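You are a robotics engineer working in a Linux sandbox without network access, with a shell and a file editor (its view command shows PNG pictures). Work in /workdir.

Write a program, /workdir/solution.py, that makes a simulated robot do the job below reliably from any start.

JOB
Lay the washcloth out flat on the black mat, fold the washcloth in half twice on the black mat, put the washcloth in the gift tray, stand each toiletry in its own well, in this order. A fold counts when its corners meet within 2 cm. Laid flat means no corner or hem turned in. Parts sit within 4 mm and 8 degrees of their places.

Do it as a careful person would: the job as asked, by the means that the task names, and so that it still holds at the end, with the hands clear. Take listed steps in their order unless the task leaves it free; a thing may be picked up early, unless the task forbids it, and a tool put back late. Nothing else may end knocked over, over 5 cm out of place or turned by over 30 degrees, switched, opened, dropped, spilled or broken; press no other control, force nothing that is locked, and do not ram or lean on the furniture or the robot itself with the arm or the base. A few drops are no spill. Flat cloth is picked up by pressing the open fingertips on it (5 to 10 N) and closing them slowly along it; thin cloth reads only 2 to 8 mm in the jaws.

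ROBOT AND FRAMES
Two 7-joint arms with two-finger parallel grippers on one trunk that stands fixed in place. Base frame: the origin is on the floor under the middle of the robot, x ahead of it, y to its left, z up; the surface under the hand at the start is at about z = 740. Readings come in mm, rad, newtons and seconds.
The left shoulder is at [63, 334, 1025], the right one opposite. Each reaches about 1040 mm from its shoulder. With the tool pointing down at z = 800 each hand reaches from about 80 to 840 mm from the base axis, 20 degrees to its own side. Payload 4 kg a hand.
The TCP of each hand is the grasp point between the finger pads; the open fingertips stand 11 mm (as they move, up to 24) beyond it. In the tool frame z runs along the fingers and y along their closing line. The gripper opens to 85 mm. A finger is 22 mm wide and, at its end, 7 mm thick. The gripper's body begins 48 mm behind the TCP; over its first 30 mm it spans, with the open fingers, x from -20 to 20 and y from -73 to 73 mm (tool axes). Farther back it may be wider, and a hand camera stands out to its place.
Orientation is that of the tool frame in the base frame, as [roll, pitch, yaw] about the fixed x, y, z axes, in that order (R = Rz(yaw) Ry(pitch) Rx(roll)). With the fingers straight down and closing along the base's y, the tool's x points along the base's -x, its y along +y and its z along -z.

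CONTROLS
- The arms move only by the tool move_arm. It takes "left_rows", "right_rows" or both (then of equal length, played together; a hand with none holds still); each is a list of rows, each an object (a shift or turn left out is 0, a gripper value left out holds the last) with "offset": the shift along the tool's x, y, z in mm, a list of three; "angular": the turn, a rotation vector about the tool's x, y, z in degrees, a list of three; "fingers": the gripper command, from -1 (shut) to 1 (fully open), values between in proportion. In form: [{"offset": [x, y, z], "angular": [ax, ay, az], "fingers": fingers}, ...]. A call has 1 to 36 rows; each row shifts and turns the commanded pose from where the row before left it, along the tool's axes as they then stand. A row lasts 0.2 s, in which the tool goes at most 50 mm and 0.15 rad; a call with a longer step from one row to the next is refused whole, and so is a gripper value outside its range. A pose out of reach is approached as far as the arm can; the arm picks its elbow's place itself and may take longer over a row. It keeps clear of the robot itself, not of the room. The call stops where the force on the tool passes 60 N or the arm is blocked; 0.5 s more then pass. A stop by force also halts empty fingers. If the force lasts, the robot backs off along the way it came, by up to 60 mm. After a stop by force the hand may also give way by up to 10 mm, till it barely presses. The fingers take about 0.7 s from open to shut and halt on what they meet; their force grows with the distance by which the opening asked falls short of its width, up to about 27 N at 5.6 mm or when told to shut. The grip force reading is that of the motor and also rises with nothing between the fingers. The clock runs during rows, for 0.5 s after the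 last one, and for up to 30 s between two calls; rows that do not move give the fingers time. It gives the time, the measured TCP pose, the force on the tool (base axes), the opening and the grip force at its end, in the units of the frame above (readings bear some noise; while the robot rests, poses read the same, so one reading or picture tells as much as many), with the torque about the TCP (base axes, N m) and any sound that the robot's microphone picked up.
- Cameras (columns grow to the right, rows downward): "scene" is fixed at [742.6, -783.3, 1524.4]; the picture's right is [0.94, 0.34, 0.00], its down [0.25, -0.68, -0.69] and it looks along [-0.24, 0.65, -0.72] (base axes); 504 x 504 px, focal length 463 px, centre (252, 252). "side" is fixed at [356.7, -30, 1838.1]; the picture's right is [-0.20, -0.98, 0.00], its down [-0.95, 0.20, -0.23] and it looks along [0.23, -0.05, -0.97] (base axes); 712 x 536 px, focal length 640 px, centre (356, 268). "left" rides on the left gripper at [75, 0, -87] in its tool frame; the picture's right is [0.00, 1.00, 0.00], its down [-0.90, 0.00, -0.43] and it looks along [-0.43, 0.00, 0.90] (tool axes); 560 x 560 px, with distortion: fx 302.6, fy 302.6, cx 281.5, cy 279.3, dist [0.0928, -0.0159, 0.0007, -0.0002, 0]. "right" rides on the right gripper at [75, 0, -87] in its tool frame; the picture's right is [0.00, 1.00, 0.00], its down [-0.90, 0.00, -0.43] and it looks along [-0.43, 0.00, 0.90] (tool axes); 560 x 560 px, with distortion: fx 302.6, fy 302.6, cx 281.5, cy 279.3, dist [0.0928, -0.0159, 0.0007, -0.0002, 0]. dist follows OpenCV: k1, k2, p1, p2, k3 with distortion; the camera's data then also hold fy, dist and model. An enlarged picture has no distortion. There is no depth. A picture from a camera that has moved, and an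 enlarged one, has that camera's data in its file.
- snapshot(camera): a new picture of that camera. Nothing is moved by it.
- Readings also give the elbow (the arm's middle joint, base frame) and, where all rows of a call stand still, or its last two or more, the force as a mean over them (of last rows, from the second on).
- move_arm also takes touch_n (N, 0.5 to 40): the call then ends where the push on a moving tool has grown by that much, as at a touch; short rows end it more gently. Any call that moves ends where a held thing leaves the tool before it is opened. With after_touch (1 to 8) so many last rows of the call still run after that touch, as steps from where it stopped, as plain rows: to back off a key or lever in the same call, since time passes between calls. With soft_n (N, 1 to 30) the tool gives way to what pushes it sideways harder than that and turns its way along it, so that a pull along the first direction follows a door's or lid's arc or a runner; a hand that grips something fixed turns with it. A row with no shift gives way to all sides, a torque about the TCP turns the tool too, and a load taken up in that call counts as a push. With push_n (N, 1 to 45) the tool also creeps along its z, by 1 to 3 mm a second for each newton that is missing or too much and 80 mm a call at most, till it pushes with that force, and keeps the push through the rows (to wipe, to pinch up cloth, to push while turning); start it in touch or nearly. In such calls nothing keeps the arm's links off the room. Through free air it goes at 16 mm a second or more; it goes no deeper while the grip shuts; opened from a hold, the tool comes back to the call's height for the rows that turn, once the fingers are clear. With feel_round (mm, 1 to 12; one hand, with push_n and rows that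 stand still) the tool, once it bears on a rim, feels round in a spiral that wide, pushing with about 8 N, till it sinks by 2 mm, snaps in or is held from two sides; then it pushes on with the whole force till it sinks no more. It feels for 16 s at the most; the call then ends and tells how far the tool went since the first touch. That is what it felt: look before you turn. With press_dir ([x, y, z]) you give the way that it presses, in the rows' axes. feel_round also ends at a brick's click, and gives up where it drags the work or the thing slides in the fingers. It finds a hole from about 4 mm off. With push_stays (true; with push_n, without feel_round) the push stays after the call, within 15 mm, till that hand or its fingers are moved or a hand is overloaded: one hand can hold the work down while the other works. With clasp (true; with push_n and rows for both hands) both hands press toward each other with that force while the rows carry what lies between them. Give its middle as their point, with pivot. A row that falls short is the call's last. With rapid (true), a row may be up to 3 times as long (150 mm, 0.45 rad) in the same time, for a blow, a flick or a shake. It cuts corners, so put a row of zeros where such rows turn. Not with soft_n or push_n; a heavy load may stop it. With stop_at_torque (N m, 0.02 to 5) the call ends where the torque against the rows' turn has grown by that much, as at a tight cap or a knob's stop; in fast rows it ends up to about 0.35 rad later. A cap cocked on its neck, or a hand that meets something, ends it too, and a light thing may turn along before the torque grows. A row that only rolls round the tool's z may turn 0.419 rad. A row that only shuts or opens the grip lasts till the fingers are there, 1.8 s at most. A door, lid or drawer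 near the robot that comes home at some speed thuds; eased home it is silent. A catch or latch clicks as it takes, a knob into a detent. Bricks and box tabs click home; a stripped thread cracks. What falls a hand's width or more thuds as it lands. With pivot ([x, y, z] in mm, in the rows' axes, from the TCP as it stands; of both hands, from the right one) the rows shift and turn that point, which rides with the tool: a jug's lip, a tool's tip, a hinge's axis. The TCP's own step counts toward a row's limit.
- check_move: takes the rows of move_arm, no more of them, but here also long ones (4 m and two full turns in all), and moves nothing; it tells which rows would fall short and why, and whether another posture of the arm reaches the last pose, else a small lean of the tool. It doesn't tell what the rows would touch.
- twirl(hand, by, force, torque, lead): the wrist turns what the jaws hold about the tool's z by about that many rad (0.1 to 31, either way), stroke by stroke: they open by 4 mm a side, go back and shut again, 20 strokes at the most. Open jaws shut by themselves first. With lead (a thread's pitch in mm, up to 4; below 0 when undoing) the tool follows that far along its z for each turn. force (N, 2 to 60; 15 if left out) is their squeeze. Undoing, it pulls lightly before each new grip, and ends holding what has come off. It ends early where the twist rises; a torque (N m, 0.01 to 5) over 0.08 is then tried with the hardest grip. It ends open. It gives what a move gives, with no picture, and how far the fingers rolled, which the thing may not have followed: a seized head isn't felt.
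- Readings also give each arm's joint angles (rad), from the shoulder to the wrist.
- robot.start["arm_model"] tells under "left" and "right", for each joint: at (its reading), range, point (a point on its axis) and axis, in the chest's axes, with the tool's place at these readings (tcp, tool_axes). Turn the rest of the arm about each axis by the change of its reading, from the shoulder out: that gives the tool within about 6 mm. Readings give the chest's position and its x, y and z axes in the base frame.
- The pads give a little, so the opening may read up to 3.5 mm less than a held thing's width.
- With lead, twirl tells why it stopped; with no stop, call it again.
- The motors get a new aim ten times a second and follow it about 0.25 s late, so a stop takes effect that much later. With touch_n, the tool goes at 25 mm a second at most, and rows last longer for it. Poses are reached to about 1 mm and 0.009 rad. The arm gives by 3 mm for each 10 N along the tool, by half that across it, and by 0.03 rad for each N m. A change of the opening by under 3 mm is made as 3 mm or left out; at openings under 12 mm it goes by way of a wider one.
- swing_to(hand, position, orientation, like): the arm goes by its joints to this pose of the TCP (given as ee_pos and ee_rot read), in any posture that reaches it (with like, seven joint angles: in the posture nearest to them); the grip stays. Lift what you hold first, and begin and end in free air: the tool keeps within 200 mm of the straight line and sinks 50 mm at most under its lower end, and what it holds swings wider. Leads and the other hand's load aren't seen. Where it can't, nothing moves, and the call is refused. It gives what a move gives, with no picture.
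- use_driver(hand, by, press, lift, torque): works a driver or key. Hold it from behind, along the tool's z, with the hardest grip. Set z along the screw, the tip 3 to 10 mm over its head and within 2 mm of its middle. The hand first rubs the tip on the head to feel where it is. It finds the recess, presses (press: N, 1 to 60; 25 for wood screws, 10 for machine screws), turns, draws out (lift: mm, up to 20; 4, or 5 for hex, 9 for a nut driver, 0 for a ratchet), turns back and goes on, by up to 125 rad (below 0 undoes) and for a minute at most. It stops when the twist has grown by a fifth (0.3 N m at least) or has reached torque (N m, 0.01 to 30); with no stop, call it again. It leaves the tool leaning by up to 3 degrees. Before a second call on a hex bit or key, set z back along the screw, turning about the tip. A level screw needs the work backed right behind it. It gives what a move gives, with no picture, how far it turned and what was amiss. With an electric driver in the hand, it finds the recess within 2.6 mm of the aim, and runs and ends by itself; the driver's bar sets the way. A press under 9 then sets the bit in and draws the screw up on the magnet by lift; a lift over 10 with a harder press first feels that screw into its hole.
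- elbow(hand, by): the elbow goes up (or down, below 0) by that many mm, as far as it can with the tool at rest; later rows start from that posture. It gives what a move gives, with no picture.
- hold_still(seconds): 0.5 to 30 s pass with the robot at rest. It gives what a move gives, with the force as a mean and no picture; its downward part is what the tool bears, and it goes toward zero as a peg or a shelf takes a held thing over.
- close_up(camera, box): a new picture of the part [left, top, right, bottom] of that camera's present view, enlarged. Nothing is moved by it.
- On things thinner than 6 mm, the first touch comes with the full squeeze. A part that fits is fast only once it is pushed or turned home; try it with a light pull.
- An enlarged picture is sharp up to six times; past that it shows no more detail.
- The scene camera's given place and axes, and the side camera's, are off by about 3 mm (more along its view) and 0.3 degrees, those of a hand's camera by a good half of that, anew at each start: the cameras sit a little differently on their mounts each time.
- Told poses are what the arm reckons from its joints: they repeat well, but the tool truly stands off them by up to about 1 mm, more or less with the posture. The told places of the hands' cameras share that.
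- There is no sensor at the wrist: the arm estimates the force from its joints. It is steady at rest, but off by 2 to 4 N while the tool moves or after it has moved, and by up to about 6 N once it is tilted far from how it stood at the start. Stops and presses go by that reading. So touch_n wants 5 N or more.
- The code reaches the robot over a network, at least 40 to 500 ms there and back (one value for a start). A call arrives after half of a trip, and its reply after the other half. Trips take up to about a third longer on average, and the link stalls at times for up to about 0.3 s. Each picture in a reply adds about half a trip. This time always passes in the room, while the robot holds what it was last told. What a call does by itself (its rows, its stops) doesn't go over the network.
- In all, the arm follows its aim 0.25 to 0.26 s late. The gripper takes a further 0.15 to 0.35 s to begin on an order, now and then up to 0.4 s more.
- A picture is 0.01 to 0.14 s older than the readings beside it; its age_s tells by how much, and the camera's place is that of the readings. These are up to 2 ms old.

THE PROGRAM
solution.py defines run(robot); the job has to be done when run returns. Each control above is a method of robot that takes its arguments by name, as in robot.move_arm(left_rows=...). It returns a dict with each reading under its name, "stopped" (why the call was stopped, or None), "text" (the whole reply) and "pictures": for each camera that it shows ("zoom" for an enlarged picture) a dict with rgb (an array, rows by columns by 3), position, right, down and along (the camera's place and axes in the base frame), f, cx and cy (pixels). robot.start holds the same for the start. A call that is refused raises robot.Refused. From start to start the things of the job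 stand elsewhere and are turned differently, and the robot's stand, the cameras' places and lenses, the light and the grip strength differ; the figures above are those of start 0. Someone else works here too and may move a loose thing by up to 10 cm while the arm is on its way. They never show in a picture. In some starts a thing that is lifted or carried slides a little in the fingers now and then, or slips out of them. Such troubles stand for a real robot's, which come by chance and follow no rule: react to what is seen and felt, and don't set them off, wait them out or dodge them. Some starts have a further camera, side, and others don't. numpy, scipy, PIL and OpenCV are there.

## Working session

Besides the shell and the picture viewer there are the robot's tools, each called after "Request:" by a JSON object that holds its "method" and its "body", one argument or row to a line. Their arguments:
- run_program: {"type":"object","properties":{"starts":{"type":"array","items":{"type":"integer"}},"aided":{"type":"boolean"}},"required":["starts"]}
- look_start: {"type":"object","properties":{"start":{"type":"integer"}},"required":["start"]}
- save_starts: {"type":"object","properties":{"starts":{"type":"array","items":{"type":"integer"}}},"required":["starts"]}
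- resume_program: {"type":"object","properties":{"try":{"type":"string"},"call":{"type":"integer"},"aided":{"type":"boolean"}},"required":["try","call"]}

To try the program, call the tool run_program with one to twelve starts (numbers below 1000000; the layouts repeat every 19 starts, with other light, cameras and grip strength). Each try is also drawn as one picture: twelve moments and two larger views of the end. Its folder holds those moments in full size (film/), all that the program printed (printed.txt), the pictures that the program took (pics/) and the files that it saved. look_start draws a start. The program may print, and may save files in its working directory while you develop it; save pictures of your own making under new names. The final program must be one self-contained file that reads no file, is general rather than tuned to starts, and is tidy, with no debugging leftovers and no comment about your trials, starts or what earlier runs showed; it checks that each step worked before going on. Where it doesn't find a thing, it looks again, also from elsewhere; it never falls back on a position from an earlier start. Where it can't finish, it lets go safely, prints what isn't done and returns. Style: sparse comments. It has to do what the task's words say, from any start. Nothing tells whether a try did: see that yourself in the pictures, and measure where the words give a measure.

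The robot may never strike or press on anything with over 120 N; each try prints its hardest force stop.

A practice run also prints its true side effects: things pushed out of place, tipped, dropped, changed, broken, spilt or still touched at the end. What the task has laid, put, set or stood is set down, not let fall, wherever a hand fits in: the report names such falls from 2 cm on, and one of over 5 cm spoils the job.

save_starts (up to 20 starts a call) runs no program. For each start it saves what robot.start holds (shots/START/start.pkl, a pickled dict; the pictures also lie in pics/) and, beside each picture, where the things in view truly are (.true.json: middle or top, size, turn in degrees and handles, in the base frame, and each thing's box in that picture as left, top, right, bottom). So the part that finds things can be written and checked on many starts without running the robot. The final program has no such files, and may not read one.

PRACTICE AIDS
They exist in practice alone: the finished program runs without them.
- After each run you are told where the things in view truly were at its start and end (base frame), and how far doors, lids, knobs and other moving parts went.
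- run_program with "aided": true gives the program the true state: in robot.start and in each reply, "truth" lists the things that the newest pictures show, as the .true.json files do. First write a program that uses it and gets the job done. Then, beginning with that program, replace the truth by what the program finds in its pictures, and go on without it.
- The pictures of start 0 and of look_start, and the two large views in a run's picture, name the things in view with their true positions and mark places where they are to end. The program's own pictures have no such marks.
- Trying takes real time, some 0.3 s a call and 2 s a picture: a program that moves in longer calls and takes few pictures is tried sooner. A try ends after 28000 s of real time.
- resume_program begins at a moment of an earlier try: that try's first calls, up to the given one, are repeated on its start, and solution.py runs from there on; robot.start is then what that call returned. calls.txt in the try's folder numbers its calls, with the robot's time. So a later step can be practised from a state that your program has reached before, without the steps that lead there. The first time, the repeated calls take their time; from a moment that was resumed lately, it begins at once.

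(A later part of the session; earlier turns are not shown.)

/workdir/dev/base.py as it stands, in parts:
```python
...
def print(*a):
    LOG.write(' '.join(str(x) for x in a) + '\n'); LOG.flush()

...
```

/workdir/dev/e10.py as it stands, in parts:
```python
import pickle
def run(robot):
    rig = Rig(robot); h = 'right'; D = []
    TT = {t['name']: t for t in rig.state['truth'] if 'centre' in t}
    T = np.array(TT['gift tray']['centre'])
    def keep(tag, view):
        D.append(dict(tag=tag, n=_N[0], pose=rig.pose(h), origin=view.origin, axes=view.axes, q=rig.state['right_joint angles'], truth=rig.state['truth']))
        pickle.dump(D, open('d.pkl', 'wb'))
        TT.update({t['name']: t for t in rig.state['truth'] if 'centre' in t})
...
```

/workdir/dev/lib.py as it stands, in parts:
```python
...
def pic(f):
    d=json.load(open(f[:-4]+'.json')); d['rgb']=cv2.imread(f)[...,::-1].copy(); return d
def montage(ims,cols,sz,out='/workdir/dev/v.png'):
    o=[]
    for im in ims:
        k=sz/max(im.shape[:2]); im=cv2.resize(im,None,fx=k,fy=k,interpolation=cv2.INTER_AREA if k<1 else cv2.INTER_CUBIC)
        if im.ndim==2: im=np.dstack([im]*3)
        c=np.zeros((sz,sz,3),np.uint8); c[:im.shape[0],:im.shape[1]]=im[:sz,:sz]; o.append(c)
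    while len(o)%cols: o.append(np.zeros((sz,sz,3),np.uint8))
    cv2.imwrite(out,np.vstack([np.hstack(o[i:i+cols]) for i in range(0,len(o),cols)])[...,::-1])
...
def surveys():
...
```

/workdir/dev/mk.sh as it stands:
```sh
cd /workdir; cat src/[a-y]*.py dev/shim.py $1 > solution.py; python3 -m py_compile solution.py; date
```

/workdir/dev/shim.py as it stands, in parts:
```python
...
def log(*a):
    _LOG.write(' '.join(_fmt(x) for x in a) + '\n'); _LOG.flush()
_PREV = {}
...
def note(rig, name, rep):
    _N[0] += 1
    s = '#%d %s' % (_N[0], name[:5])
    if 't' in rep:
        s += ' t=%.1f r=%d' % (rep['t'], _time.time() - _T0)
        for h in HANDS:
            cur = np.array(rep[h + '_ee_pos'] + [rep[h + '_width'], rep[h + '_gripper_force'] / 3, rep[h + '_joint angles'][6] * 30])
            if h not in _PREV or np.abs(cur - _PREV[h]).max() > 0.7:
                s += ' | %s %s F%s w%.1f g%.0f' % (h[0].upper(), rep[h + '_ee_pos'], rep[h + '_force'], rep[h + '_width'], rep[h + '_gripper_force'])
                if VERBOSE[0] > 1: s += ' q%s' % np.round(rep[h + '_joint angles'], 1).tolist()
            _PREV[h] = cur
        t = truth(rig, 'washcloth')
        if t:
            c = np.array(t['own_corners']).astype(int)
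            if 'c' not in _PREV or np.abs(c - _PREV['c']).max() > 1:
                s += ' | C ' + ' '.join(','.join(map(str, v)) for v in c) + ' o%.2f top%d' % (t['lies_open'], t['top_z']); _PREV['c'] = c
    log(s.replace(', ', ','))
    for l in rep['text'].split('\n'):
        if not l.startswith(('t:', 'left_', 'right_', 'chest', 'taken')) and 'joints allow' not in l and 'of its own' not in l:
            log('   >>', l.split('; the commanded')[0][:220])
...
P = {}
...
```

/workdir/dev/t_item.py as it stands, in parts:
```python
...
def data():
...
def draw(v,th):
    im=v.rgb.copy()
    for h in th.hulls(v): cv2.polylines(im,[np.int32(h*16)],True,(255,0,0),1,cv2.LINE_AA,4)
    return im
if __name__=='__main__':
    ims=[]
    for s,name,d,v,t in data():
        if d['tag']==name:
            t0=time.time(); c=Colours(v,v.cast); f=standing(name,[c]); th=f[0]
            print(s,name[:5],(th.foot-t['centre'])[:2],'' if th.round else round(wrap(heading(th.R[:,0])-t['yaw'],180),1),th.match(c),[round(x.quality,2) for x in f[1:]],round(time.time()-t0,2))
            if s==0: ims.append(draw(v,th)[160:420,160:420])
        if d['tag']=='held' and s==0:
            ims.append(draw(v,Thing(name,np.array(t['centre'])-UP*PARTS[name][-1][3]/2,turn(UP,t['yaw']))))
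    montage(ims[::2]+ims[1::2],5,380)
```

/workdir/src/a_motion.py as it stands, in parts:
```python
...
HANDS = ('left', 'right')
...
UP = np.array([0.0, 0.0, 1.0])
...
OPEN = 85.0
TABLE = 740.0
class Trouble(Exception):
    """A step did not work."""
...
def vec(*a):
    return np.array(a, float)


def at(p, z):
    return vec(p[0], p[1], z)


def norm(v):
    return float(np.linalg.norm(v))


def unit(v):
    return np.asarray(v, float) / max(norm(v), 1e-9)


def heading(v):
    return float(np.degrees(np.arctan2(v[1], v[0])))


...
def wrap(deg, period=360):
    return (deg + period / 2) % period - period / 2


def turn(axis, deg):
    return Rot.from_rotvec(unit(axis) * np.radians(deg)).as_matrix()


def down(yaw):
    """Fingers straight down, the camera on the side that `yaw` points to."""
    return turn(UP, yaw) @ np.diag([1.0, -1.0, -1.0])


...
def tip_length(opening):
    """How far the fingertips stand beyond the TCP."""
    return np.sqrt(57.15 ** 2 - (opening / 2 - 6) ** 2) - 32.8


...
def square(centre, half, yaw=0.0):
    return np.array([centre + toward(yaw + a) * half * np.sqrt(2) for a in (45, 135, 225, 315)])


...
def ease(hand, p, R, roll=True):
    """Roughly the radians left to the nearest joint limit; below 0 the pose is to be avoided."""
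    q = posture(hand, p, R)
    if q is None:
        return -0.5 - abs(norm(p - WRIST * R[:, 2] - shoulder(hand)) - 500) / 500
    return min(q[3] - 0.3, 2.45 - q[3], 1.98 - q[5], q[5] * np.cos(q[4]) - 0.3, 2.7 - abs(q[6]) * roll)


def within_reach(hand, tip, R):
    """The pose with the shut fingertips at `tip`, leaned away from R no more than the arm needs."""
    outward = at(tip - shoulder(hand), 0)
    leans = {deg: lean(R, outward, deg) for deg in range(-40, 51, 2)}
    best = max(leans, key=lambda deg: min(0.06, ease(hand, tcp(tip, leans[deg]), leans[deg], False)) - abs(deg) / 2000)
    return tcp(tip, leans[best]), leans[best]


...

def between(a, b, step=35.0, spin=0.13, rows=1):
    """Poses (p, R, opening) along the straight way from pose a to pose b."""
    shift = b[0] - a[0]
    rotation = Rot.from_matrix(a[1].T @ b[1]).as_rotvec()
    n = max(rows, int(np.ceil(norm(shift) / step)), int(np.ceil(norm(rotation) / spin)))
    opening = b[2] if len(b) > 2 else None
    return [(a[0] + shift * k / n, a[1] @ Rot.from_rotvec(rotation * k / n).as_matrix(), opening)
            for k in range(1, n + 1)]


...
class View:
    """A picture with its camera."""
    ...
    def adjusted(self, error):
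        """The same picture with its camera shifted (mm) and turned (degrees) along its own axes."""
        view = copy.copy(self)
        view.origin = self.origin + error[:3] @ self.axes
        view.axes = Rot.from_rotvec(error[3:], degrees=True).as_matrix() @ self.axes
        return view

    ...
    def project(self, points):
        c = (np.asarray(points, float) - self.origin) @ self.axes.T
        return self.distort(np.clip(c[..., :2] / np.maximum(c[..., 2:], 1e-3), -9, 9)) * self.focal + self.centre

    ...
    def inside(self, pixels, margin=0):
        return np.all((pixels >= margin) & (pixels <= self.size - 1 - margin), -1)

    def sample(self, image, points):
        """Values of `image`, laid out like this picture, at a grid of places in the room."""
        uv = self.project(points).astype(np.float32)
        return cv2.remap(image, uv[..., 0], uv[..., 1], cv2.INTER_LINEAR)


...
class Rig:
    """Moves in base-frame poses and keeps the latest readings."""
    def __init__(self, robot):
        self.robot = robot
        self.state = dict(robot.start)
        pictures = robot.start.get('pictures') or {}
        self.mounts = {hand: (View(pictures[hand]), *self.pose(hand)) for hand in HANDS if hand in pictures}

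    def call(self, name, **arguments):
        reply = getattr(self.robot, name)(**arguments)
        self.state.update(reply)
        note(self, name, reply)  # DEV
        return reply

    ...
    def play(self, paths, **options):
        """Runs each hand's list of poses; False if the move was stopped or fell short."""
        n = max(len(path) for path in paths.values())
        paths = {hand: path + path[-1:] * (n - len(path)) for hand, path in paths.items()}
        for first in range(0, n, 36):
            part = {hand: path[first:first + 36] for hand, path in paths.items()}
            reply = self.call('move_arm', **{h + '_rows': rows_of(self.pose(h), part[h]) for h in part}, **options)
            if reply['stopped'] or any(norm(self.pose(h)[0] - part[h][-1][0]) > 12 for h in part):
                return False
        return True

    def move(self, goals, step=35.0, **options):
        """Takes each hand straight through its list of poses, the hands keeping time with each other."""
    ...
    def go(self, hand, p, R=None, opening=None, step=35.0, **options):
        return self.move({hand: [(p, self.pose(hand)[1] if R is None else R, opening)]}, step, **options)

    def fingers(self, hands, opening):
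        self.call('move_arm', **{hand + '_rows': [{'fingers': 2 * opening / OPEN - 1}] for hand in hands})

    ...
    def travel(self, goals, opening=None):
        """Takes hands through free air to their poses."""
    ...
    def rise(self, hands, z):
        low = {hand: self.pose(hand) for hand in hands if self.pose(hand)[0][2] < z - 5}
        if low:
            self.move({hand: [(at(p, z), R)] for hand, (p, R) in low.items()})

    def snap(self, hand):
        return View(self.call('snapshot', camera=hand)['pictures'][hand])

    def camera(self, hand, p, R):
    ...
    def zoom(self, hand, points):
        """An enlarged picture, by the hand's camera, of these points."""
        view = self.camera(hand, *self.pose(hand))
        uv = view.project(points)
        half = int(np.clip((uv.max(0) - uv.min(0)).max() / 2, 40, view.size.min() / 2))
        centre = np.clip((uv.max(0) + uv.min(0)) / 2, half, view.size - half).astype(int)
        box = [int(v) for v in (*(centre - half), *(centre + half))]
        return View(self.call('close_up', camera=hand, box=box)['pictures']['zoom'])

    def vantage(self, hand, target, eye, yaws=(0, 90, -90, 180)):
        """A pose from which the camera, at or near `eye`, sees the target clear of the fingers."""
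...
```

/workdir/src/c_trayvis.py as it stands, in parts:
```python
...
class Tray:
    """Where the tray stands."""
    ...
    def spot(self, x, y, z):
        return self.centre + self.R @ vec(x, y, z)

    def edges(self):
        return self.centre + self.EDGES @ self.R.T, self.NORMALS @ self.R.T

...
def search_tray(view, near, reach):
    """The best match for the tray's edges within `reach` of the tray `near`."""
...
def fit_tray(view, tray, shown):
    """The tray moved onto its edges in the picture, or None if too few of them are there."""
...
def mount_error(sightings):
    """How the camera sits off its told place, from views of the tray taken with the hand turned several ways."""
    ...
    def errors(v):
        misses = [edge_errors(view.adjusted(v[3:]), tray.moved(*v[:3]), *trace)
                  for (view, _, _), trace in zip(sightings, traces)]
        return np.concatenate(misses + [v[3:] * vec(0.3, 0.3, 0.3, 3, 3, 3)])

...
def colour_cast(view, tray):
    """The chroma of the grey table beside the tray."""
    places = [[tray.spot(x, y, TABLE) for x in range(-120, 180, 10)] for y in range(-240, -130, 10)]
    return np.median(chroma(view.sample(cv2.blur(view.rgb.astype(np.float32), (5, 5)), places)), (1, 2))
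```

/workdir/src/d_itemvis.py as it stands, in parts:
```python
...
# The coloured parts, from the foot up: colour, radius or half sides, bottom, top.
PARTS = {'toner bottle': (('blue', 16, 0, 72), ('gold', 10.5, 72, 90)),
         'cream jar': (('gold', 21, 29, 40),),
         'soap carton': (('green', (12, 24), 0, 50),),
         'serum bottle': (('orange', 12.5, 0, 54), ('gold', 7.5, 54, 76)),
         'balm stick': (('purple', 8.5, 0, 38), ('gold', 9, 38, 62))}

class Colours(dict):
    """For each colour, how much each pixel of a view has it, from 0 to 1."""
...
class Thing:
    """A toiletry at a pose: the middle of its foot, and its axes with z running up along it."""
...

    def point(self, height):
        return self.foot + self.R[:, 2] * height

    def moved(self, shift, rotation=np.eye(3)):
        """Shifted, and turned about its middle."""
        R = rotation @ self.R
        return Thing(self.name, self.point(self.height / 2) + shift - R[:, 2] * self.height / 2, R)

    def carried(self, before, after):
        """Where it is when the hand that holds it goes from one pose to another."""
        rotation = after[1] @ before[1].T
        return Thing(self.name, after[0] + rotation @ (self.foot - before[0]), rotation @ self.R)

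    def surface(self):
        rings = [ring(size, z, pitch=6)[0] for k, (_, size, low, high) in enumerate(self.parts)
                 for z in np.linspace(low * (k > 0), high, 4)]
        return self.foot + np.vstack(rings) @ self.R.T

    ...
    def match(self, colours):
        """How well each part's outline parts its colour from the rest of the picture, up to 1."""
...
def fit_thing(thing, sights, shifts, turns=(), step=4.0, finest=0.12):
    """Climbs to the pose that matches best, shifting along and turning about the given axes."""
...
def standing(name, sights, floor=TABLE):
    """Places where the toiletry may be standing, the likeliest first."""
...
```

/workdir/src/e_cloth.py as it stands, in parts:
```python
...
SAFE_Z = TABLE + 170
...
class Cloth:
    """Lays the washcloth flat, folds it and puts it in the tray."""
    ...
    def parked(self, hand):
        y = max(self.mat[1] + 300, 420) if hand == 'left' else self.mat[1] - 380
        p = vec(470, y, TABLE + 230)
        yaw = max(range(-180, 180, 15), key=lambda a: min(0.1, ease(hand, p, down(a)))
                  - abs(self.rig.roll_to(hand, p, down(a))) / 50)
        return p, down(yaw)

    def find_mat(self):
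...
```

```bash
cd /workdir && python3 - <<'EOF'
s=open('/workdir/src/d_itemvis.py').read()
s=s.replace("('gold', 10.5, 72, 90)","('gold', 10.3, 72, 90)").replace("('gold', 21, 29, 40)","('gold', 20.3, 28, 40)").replace("0, 54), ('gold', 7.5, 54, 76)","0, 52), ('gold', 7.5, 52, 76)").replace("('purple', 8.5, 0, 38), ('gold', 9, 38, 62)","('purple', 8.8, 0, 41), ('gold', 8.7, 41, 62)")
open('/workdir/src/d_itemvis.py','w').write(s)
s=open('/workdir/dev/t_item.py').read()
s=s[:s.index("if __name__")]+'''if __name__=='__main__':
    ims=[]
    for s,name,d,v,t in data():
        c=Colours(v,v.cast)
        if d['tag']==name:
            f=standing(name,[c]); th=f[0]
            print(s,name[:5],(th.foot-t['centre'])[:2].round(1),'' if th.round else round(wrap(heading(th.R[:,0])-t['yaw'],180),1),th.match(c),[round(x.quality,2) for x in f[1:]],end=' ')
            if s==0: ims.append(draw(v,th)[160:420,160:420])
        if d['tag']=='held':
            t0=Thing(name,np.array(t['centre'])-UP*PARTS[name][-1][3]/2,turn(UP,t['yaw'])); R=d['pose'][1]
            th=fit_thing(t0.moved(R@vec(3,0,-4)),[c],R.T,[R[:,1]]); t2=fit_thing(t0.moved(R@vec(3,0,-4)),[c],R.T)
            print('HELD',(th.foot-t0.foot).round(1),round(th.R[1,2]*57,1),(t2.foot-t0.foot).round(1),th.match(c))
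            if s==0: ims.append(draw(v,th))
    montage(ims[::2]+ims[1::2],5,380)
'''
open('/workdir/dev/t_item.py','w').write(s)
EOF
cd dev; python3 t_item.py
```

```text
0 toner [0.9 0.1]  [0.68 0.63] [] HELD [ 1.6  9.2 -3.3] -5.9 [ 1.7  1.3 -3.8] [0.38 0.45]
0 cream [ 1.1 -0.5]  [0.95] [] HELD [ 1.5 -1.7 -0.2] 1.1 [ 1.6 -1.  -0.6] [0.95]
0 soap  [ 1.3 -0.6] 0.2 [0.96] [] HELD [ 1.5  0.5 -0.1] -1.8 [ 1.5  0.1 -0.7] [0.94]
0 serum [ 1.1 -0.2]  [0.67 0.53] [0.0] HELD [ 1.8 -2.8  5.1] -1.8 [ 1.8 -1.8  1.7] [0.49 0.37]
0 balm  [ 1.2 -0.7]  [0.46 0.87] [] HELD [ 1.1 -0.4  0.2] -1.2 [ 1.1 -0.6 -0.9] [0.39 0.75]
4 toner [-0.9  0.2]  [0.64 0.62] [] HELD [ 0.5  3.4 -5. ] -0.2 [ 0.5  3.1 -5. ] [0.38 0.42]
4 cream [-1.1 -0. ]  [0.97] [] HELD [ 0.8 -0.2 -0.3] 0.1 [ 0.7 -0.1 -0.3] [0.93]
4 soap  [-1.9  0.6] -1.2 [0.94] [] HELD [ 0. -3.  4.] 0.0 [ 0. -3.  4.] [0.]
4 serum [-0.7  0.3]  [0.7  0.55] [] HELD [ 0.2 -4.6 10. ] -2.8 [ 0.3 -3.7  4.8] [0.53 0.36]
4 balm  [-0.7 -0. ]  [0.44 0.87] [] HELD [0.6 0.5 0.7] -1.4 [ 0.8  0.8 -0.9] [0.38 0.75]
8 toner [-0.6 -1.1]  [0.65 0.62] [] HELD [-0.6 -0.2 -1.5] -0.3 [-0.6 -0.5 -1.6] [0.36 0.41]
8 cream [-0.7 -1.3]  [0.96] [] HELD [-0. -3.  4.] 0.0 [-0. -3.  4.] [0.]
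8 soap  [-1.3 -1.6] -0.3 [0.97] [] HELD [-0.4  1.5 -1.5] -5.1 [-0.4 -0.6 -2.7] [0.94]
8 serum [-0.6 -1.3]  [0.64 0.55] [0.0] HELD [-1.3 -3.4  3.9] -3.3 [-1.  -4.2  3.8] [0.55 0.35]
8 balm  [-1.2 -2. ]  [0.47 0.91] [] HELD [-1.2 -1.4  1.6] -2.4 [-1.4 -0.9 -1.3] [0.42 0.74]
9 toner [1.3 0.9]  [0.72 0.62] [] HELD [ 1.1  2.4 -1.8] -0.8 [ 0.8  3.  -4. ] [0.42 0.43]
9 cream [1.9 0.2]  [0.96] [] HELD [ 1.6 -0.  -0.5] -0.2 [ 1.7 -0.2 -0.4] [0.95]
9 soap  [1.6 1.1] -0.4 [0.98] [] HELD [ 1.4  0.7 -0.6] -1.2 [ 1.3  0.5 -1.1] [0.94]
9 serum [1.9 0.1]  [0.71 0.55] [0.0] HELD [ 1.2 -2.3  3.7] -1.6 [ 1.3 -2.1  2.8] [0.51 0.42]
9 balm  [1.6 0.4]  [0.4  0.91] [] HELD [ 0. -3.  4.] 0.0 [ 0. -3.  4.] [0. 0.]
12 toner [0.1 1.5]  [0.67 0.61] [] HELD [-1.   8.4 -5.1] -2.4 [-1.1  6.4 -7.2] [0.4  0.43]
12 cream [-0.6  1.4]  [0.97] [] HELD [0.3 0.8 0.3] 1.1 [0.3 1.4 0.2] [0.93]
12 soap  [-0.4 -0.4] 0.3 [0.98] [0.23] HELD [-0.   2.1 -0.4] -1.3 [ 0.1  1.8 -0.9] [0.94]
12 serum [0.3 1.5]  [0.69 0.58] [] HELD [-0.7  0.   3.6] -2.6 [-0.6 -1.1  3.7] [0.52 0.41]
12 balm  [-0.3  0.8]  [0.46 0.89] [] HELD [-0.3  2.6  0.8] -1.2 [-0.3  2.6 -0.5] [0.41 0.69]
17 toner [0.3 0.4]  [0.67 0.62] [] HELD [ 0.3  1.9 -2.1] -1.0 [ 0.3  1.  -2.7] [0.39 0.46]
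17 cream [0.3 0.1]  [0.96] [0.15] HELD [1.  0.2 0.2] 0.6 [1.  0.6 0.1] [0.95]
17 soap  [0.3 0.9] -0.3 [0.97] [0.23] HELD [ 0.8  1.3 -1. ] -1.4 [ 0.7  1.  -1.4] [0.94]
17 serum [0.8 1.3]  [0.72 0.59] [] HELD [ 0.4 -3.3  8. ] -2.1 [ 0.6 -1.4  2.4] [0.54 0.36]
17 balm  [1.3 0.6]  [0.47 0.88] [] HELD [0.9 0.9 0.3] -0.5 [ 0.9  0.9 -0. ] [0.39 0.79]
```

View /workdir/dev/v.png

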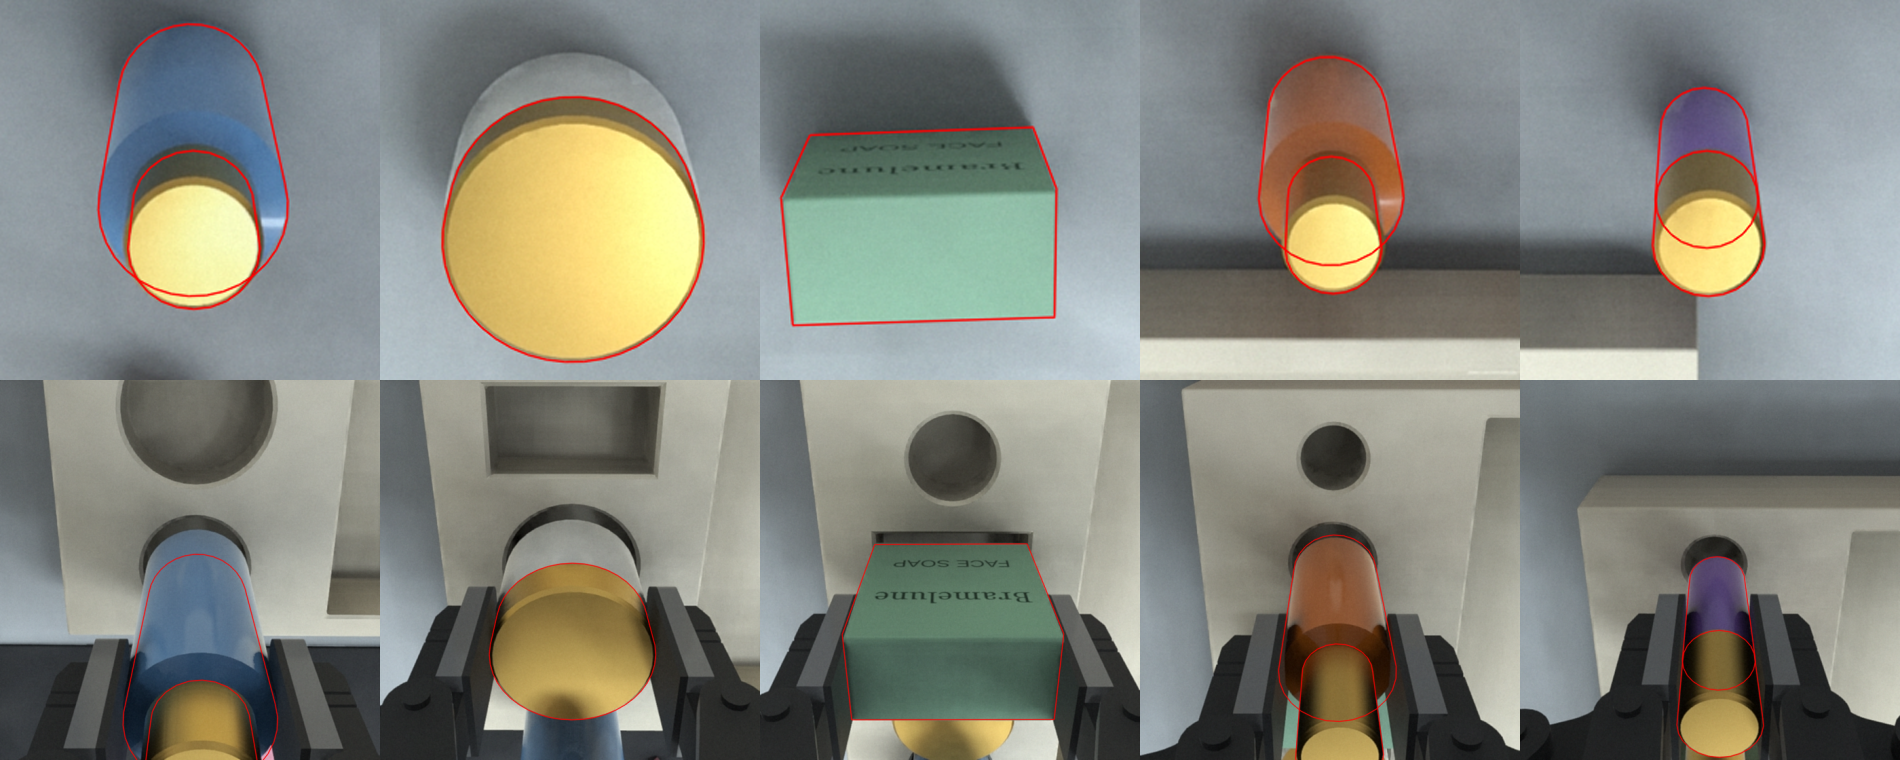

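```bash
cd /workdir/dev && cat > t_surv.py <<'EOF'
from t_item import *
for s,fs,T in surveys():
    c=T['gift tray']['centre']; V=[View(pic(f)) for f in fs[:2]]; cast=colour_cast(V[1],Tray(c[0],c[1],0)); S=[Colours(v,cast) for v in V]
    tr=search_tray(V[1],Tray(c[0]+60,c[1]-80,0),200)
    o=str((tr.centre-c)[:2].round())+'%d '%tr.yaw
    for n in PARTS:
        f=standing(n,S); ok=[x for x in f if norm((x.foot-T[n]['centre'])[:2])<10]; bad=[x for x in f if x not in ok]
        vis=sum(bool(v.inside(v.project(T[n]['centre']),10)) and v.project(T[n]['centre'])[1]<420 for v in V)
        o+=' | %s v%d %s/%s'%(n[:3],vis,'%.2f'%ok[0].quality if ok else '----','%.2f'%bad[0].quality if bad else '----')
    print(s,o)
EOF
python3 t_surv.py
```

```text
0 [ 0. -2.]0  | ton v2 0.57/0.00 | cre v1 0.55/0.21 | soa v1 0.46/0.13 | ser v2 0.57/0.00 | bal v2 0.25/0.03
1 [-2.  0.]0  | ton v2 0.58/0.00 | cre v2 0.94/0.18 | soa v1 0.62/0.35 | ser v2 0.61/0.00 | bal v2 0.39/0.00
2 [-2.  0.]0  | ton v2 0.68/0.00 | cre v2 0.87/0.20 | soa v1 0.45/0.33 | ser v2 0.64/0.00 | bal v2 0.35/0.00
3 [ 0. -2.]0  | ton v1 0.31/0.00 | cre v2 0.90/0.20 | soa v1 0.46/0.32 | ser v2 0.75/0.00 | bal v2 0.37/0.00
4 [0. 2.]0  | ton v2 0.61/0.00 | cre v2 0.82/0.19 | soa v1 0.46/0.28 | ser v2 0.63/0.00 | bal v2 0.36/0.00
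5 [ 0. -5.]0  | ton v1 0.31/0.00 | cre v2 0.92/0.20 | soa v1 0.68/0.24 | ser v2 0.64/0.00 | bal v2 0.34/0.00
6 [2. 0.]0  | ton v2 0.56/0.00 | cre v2 0.87/0.19 | soa v2 0.88/0.28 | ser v1 0.30/0.00 | bal v1 0.21/0.00
7 [2. 2.]0  | ton v2 0.59/0.00 | cre v2 0.91/0.21 | soa v1 0.46/0.37 | ser v2 0.54/0.00 | bal v2 0.35/0.00
8 [-2.  0.]0  | ton v2 0.57/0.00 | cre v2 0.89/0.19 | soa v2 0.81/0.33 | ser v2 0.66/0.05 | bal v2 0.35/0.00
9 [ 0. -2.]0  | ton v1 0.44/0.00 | cre v1 0.45/0.19 | soa v2 0.84/0.11 | ser v2 0.62/0.00 | bal v2 0.30/0.00
10 [2. 0.]0  | ton v1 0.30/0.00 | cre v2 0.90/0.20 | soa v2 0.82/0.05 | ser v2 0.60/0.00 | bal v2 0.42/0.00
11 [ 2. -2.]0  | ton v1 0.42/0.00 | cre v2 0.90/0.19 | soa v1 0.46/0.40 | ser v2 0.61/0.00 | bal v2 0.26/0.00
12 [ 0. -2.]0  | ton v1 0.31/0.00 | cre v2 0.85/0.20 | soa v2 0.84/0.33 | ser v2 0.61/0.00 | bal v1 0.20/0.00
13 [0. 0.]0  | ton v1 0.29/0.00 | cre v2 0.72/0.19 | soa v2 0.88/0.19 | ser v2 0.66/0.00 | bal v1 0.23/0.00
14 [ 2. -2.]0  | ton v1 0.29/0.00 | cre v2 0.88/0.20 | soa v2 0.85/0.10 | ser v2 0.63/0.00 | bal v2 0.36/0.00
15 [-5.  2.]0  | ton v2 0.60/0.00 | cre v2 0.89/0.19 | soa v2 0.89/0.40 | ser v1 0.37/0.00 | bal v2 0.41/0.00
16 [0. 0.]0  | ton v1 0.32/0.00 | cre v2 0.88/0.20 | soa v2 0.80/0.14 | ser v2 0.66/0.00 | bal v2 0.20/0.00
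17 [ 0. -2.]0  | ton v1 0.27/0.00 | cre v1 0.42/0.20 | soa v2 0.81/0.17 | ser v1 0.43/0.02 | bal v2 0.22/0.00
18 [2. 2.]0  | ton v1 0.32/0.00 | cre v1 0.45/0.21 | soa v2 0.83/0.25 | ser v2 0.61/0.00 | bal v2 0.38/0.00
```

```bash
cd /workdir && python3 - <<'EOF'
s=open('/workdir/src/a_motion.py').read()
s=s.replace('''def between(a, b,''','''def clearance(points, pose, opening, camera=True):
    """How far each point is from the hand at this pose."""
    w, tip = opening / 2, tip_length(opening)
    boxes = np.array([[(-11, w, -48), (11, w + 8, tip)], [(-13, w, -48), (13, w + 20, tip - 18)],
                      [(-20, w, -48), (20, w + 33, tip - 36)], [(-20, 0, -78), (20, 73, -48)],
                      [(-45, 0, -300), (45, 50, -78)]] + [[(45, 0, -130), (105, 40, -65)]] * camera)
    local = (points - pose[0]) @ pose[1]
    local[..., 1] = np.abs(local[..., 1])
    local = local[..., None, :]
    return np.linalg.norm(local - np.clip(local, boxes[:, 0], boxes[:, 1]), axis=-1).min(-1)


def between(a, b,''')
s=s.replace('''for hand in HANDS if hand in pictures}
''','''for hand in HANDS if hand in pictures}
        self.errors = {hand: (np.zeros(6), np.zeros(3)) for hand in HANDS}
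''')
s=s.replace('''    def snap(self, hand):
        return View(self.call('snapshot', camera=hand)['pictures'][hand])
''','''    def corrected(self, hand, picture):
        on_mount, in_room = self.errors[hand]
        view = View(picture).adjusted(on_mount)
        view.origin -= in_room
        keep(self, hand, view)  # DEV
        return view

    def snap(self, hand):
        return self.corrected(hand, self.call('snapshot', camera=hand)['pictures'][hand])
''')
s=s.replace("return View(self.call('close_up', camera=hand, box=box)['pictures']['zoom'])","return self.corrected(hand, self.call('close_up', camera=hand, box=box)['pictures']['zoom'])")
s=s.replace('''            if reply['stopped'] or any(''','''            log_miss(self, part)  # DEV
            if reply['stopped'] or any(''')
open('/workdir/src/a_motion.py','w').write(s)
s=open('/workdir/dev/shim.py').read()
s=s.replace('''    log(s.replace(', ', ','))''','''    for t in rep.get('truth') or []:
        if (t['name'] in PARTS or t['name'] == 'gift tray') and 'centre' in t:
            c = np.array(t['centre'] + [t['tilt']])
            if t['name'] not in _PREV or np.abs(c - _PREV[t['name']]).max() > 0.5:
                p, R = rig.pose('right'); rel = (c[:3] - p) @ R
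                s += ' | %s %s' % (t['name'][:4], c.astype(int).tolist()) + (' in%s' % np.round(rel, 1).tolist() if norm(rel) < 60 else '')
            _PREV[t['name']] = c
    log(s.replace(', ', ','))''')
s+='''
import pickle
_D = open('d.pkl', 'wb')
def keep(rig, hand, view):
    pickle.dump(dict(kind='view', n=_N[0], hand=hand, pose=rig.pose(hand), width=rig.width(hand), origin=view.origin, axes=view.axes, truth=rig.state.get('truth'), cast=P.get('cast')), _D); _D.flush()
def log_miss(rig, part):
    for h in part: pickle.dump(dict(kind='miss', n=_N[0], hand=h, goal=part[h][-1], pose=rig.pose(h), stopped=rig.state['stopped']), _D)
'''
open('/workdir/dev/shim.py','w').write(s)
EOF
cat > src/f_items.py <<'EOF'


# ---------------------------------------------------------------- handling the toiletries

HAND = 'right'


class Grasp:
    """A hold from above on a standing toiletry, leaned no more than the arm needs."""

    def __init__(self, thing, yaw, higher):
        self.width = 2 * (np.max(WELLS[thing.name][1]) - 1)
        self.opening = self.width + 16
        self.height = max(thing.height - 22, TRAY_TOP - WELL_FLOOR + 3 + tip_length(self.width)) + higher
        self.R = within_reach(HAND, thing.point(self.height - 10), down(yaw))[1]

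    def pose(self, thing, above=0.0):
        pads = thing.point(self.height - 12)
        return pads - 12 * self.R[:, 2] + UP * above, self.R


class Packer:
    """Finds the tray and stands the toiletries in its wells."""

    def __init__(self, rig):
        self.rig = rig
        self.tray = self.cast = None
        self.things = {}
        self.placed = set()

    def look(self, target, eye, yaws=(-90, 90)):
        self.rig.rise([HAND], SAFE_Z)
        self.rig.travel({HAND: self.rig.vantage(HAND, target, eye, yaws)}, OPEN)
        return self.rig.snap(HAND)

    def seated(self, name):
        return Thing(name, self.tray.spot(WELL_ROW, WELLS[name][0], WELL_FLOOR), self.tray.R @ turn(UP, 90))

    def shown(self, view, tray, held=None):
        """Which of the tray's edge points neither the hand nor a toiletry hides."""
        points = tray.edges()[0]
        rays = points - view.origin
        rays /= np.linalg.norm(rays, axis=1, keepdims=True)
        steps = view.origin + rays[:, None] * np.arange(45, 165, 3)[:, None]
        free = clearance(steps, self.rig.pose(HAND), self.rig.width(HAND), False).min(1) > 3
        cover = np.zeros(view.rgb.shape[:2], np.uint8)
        for thing in [self.seated(name) for name in self.placed] + [held] * bool(held):
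            cv2.fillConvexPoly(cover, cv2.convexHull(np.int32(view.project(thing.surface()))), 1)
        return free & (view.sample(cv2.dilate(cover, None, iterations=5), points[None])[0] == 0)

    def track_tray(self, view, held=None, reach=0):
        tray = search_tray(view, self.tray, reach) if reach else self.tray
        tray = fit_tray(view, tray, self.shown(view, tray, held))
        self.tray = tray or self.tray
        return tray is not None

    def find_tray(self, near):
        for x, y in ((0, 0), (100, -120), (-100, -120), (0, 120), (0, -300)):
            self.tray = near.moved(x, y, 0)
            view = self.look(self.tray.spot(0, -30, TRAY_TOP), self.tray.spot(-20, -50, TRAY_TOP + 420))
            if self.track_tray(view, reach=200):
                self.cast = colour_cast(view, self.tray)
                P['cast'] = self.cast  # DEV
                return
        raise Trouble('the tray was not found')

    def calibrate(self):
        """Learns the camera's errors by turning the hand over the wells."""
        rig = self.rig
        sightings, poses = [], []
        for yaw, height in ((-90, 150), (0, 125), (90, 110)):
            rig.travel({HAND: within_reach(HAND, self.tray.spot(WELL_ROW, 0, TRAY_TOP + height - 24), down(yaw))}, OPEN)
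            view = rig.snap(HAND)
            if not (self.track_tray(view) or self.track_tray(view, reach=30)):
                return False
            sightings.append((view, self.tray, self.shown(view, self.tray)))
            poses.append(rig.pose(HAND))
        on_mount = mount_error(sightings)
        if on_mount is None:
            return False
        offsets = np.concatenate([view.origin - p for (view, _, _), (p, _) in zip(sightings, poses)])
        in_room = np.linalg.lstsq(np.vstack([np.c_[R, np.eye(3, 2)] for _, R in poses]), offsets, rcond=None)[0][3:]
        rig.errors[HAND] = on_mount, at(in_room, 0)
        return True

    def survey(self):
        """Finds the toiletries that are not yet in their wells."""
        self.things, sights = {}, []
        wanted = [name for name in WELLS if name not in self.placed]
        for target, eye in (((60, -160), (-30, -250)), ((90, -160), (150, -250)), ((60, -140), (60, -120)),
                            ((-120, -60), (-190, -160)), ((250, -100), (210, -200)), ((60, -330), (60, -330)),
                            ((60, 40), (60, -40)), ((60, 40), (-60, -40))):
            view = self.look(self.tray.spot(*target, TABLE), self.tray.spot(*eye, TABLE + 440))
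            sights.append(Colours(view, self.cast))
            for earlier, name in itertools.product(sights[:-1], wanted):
                if name not in self.things:
                    self.things.update({name: thing for thing in standing(name, [earlier, sights[-1]])[:1] if thing.seen})
            if len(self.things) == len(wanted):
                break
        log('SURVEY', len(sights), [(n[:4], t.foot[:2], t.quality) for n, t in self.things.items()])  # DEV

    def obstacles(self, name):
        others = [self.seated(n) for n in self.placed] + [t for n, t in self.things.items() if n != name]
        return np.vstack([self.tray.edges()[0]] + [thing.surface() for thing in others])

    def choose_grasp(self, thing):
        obstacles = self.obstacles(thing.name)
        far = self.tray.R[:, 0] @ (thing.foot - self.tray.centre) > 170

        def merit(grasp):
            p, R = grasp.pose(thing)
            ahead = self.tray.R[:, 0] @ R
            return (min(clearance(obstacles, (p, R), grasp.opening).min(), 16) / 4 + 10 * min(0.06, ease(HAND, p, R))
                    - 8 * abs(R[2, 1]) - 2 * abs(R[2, 0]) - grasp.height / 12 - abs(wrap(heading(R[:, 0]) + 90)) / 400
                    - far * (2 * max(0, ahead[0]) + 0.5 * abs(ahead[1])))

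        yaws = range(0, 360, 15) if thing.round else heading(thing.R[:, 0]) + vec(0, 180)
        return max((Grasp(thing, yaw, higher) for yaw in yaws for higher in (0, 17 * (not thing.round))), key=merit)

    def spot_thing(self, thing, reach):
        """Looks again at a standing toiletry; None if it is not within about `reach` of where it was."""
        sights = [Colours(self.rig.zoom(HAND, np.vstack([square(thing.foot, reach + 30), thing.surface()])), self.cast)]
        found = [fit_thing(thing, sights, np.eye(3)[:2], [] if thing.round else [UP], 2)]
        if reach > 20:
            found += standing(thing.name, sights, thing.foot[2])
        best = max(found, key=lambda t: t.quality * (norm(t.foot - thing.foot) < reach + 15))
        log('SPOT', thing.name, best.foot, best.quality)  # DEV
        return best if best.seen else None

    def pick(self, name):
        """Closes in on a toiletry, looking again at each stage, and takes hold of it."""
        rig, thing = self.rig, self.things[name]
        for _ in range(4):
            grasp = self.choose_grasp(thing)
            rig.rise([HAND], SAFE_Z)
            rig.travel({HAND: within_reach(HAND, at(thing.foot, max(SAFE_Z - 24, thing.point(thing.height + 70)[2])),
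                                           grasp.R)}, grasp.opening)
            for above, reach in ((thing.height - grasp.height + 34, 100), (0, 10), (None, 10)):
                before, thing = thing, self.spot_thing(thing, reach)
                if thing is None and reach > 20:
                    raise Trouble(f'the {name} is no longer where it was seen')
                if thing is None or norm(thing.foot - before.foot) > (10 if reach > 20 else 3):
                    thing = self.things[name] = thing or before
                    break
                if above is None:
                    return self.close_on(before, grasp)
                if not rig.go(HAND, *grasp.pose(thing, above), **({} if above else {'touch_n': 7})):
                    break
        raise Trouble(f'the hand did not get round the {name}')

    def close_on(self, thing, grasp):
        rig = self.rig
        rig.fingers([HAND], 0)
        if abs(rig.width(HAND) - grasp.width) > 3:
            raise Trouble(f'the {thing.name} is not held squarely')
        p, R = rig.pose(HAND)
        axis = unit(np.cross(R[:, 1], np.cross(thing.R[:, 2], R[:, 1])))
        pads = thing.point(grasp.height - 12)
        pads -= R[:, 1] * ((pads - p) @ R[:, 1])
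        return Thing(thing.name, pads - axis * (grasp.height - 12), np.c_[np.cross(R[:, 1], axis), R[:, 1], axis])

    def place(self, held):
        rig, name = self.rig, held.name
        hold, width = rig.pose(HAND), rig.width(HAND)

        def over(z, yaw=-90):
            R = self.tray.R @ turn(UP, yaw + 180) @ held.R.T @ hold[1]
            return at(self.seated(name).foot, z) - R @ hold[1].T @ (held.foot - hold[0]), R

        def check():
            if abs(rig.width(HAND) - width) > 3:
                raise Trouble(f'the {name} slipped out of the fingers')

        obstacles = self.obstacles(name)
        line = np.linspace(held.foot, self.seated(name).foot, 60)
        near = np.linalg.norm((obstacles[:, None] - line)[..., :2], axis=2).min(1) < 55
        z = obstacles[near, 2].max() + 20
        tip = hold[0] + tip_length(0) * hold[1][:, 2]
        rig.move({HAND: [(hold[0] + UP * 12, hold[1]), within_reach(HAND, tip + UP * (z - held.foot[2]), hold[1])]}, 20)
        check()
        rig.travel({HAND: over(z)})
        check()
        view, now = rig.snap(HAND), held.carried(hold, rig.pose(HAND))
        if not (self.track_tray(view, now) or self.track_tray(view, now, 130)):
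            log('NO TRAY')  # DEV
        rig.go(HAND, *over(TRAY_TOP + 14), step=20)
        now = held.carried(hold, rig.pose(HAND))
        self.track_tray(rig.zoom(HAND, np.vstack([square(at(now.foot, TRAY_TOP), 65), now.surface()])), now)
        rig.go(HAND, *over(WELL_FLOOR - 6), touch_n=7)
        check()
        log('DEPTH', held.carried(hold, rig.pose(HAND)).foot - self.seated(name).foot)  # DEV
        rig.fingers([HAND], width + 14)
        rig.rise([HAND], SAFE_Z + 20)
        self.placed.add(name)
        del self.things[name]
        self.track_tray(rig.snap(HAND))
EOF
python3 - <<'EOF'
s=open('/workdir/src/d_itemvis.py').read()
s=s.replace('''    def point(self, height):''','''    @property
    def seen(self):
        return self.quality > (0.58 if len(self.parts) == 1 else 0.15)

    def point(self, height):''')
open('/workdir/src/d_itemvis.py','w').write(s)
EOF
cat > dev/e11.py <<'EOF'
def run(robot):
    rig = Rig(robot); cl = Cloth(rig); pk = Packer(rig)
    cl.find_mat(); rig.travel({'left': cl.parked('left')})
    pk.find_tray(Tray(*cl.spot(cl.mat, 0, -320)[:2], cl.yaw)); log('CAL', pk.calibrate())
    pk.survey()
    for name in WELLS:
        for _ in range(2):
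            try:
                if name in pk.things: pk.place(pk.pick(name))
                break
            except Trouble as t:
                log('TROUBLE', t); rig.fingers([HAND], 70); pk.survey()
EOF
sh dev/mk.sh dev/e11.py
```

```text
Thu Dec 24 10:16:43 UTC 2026
```

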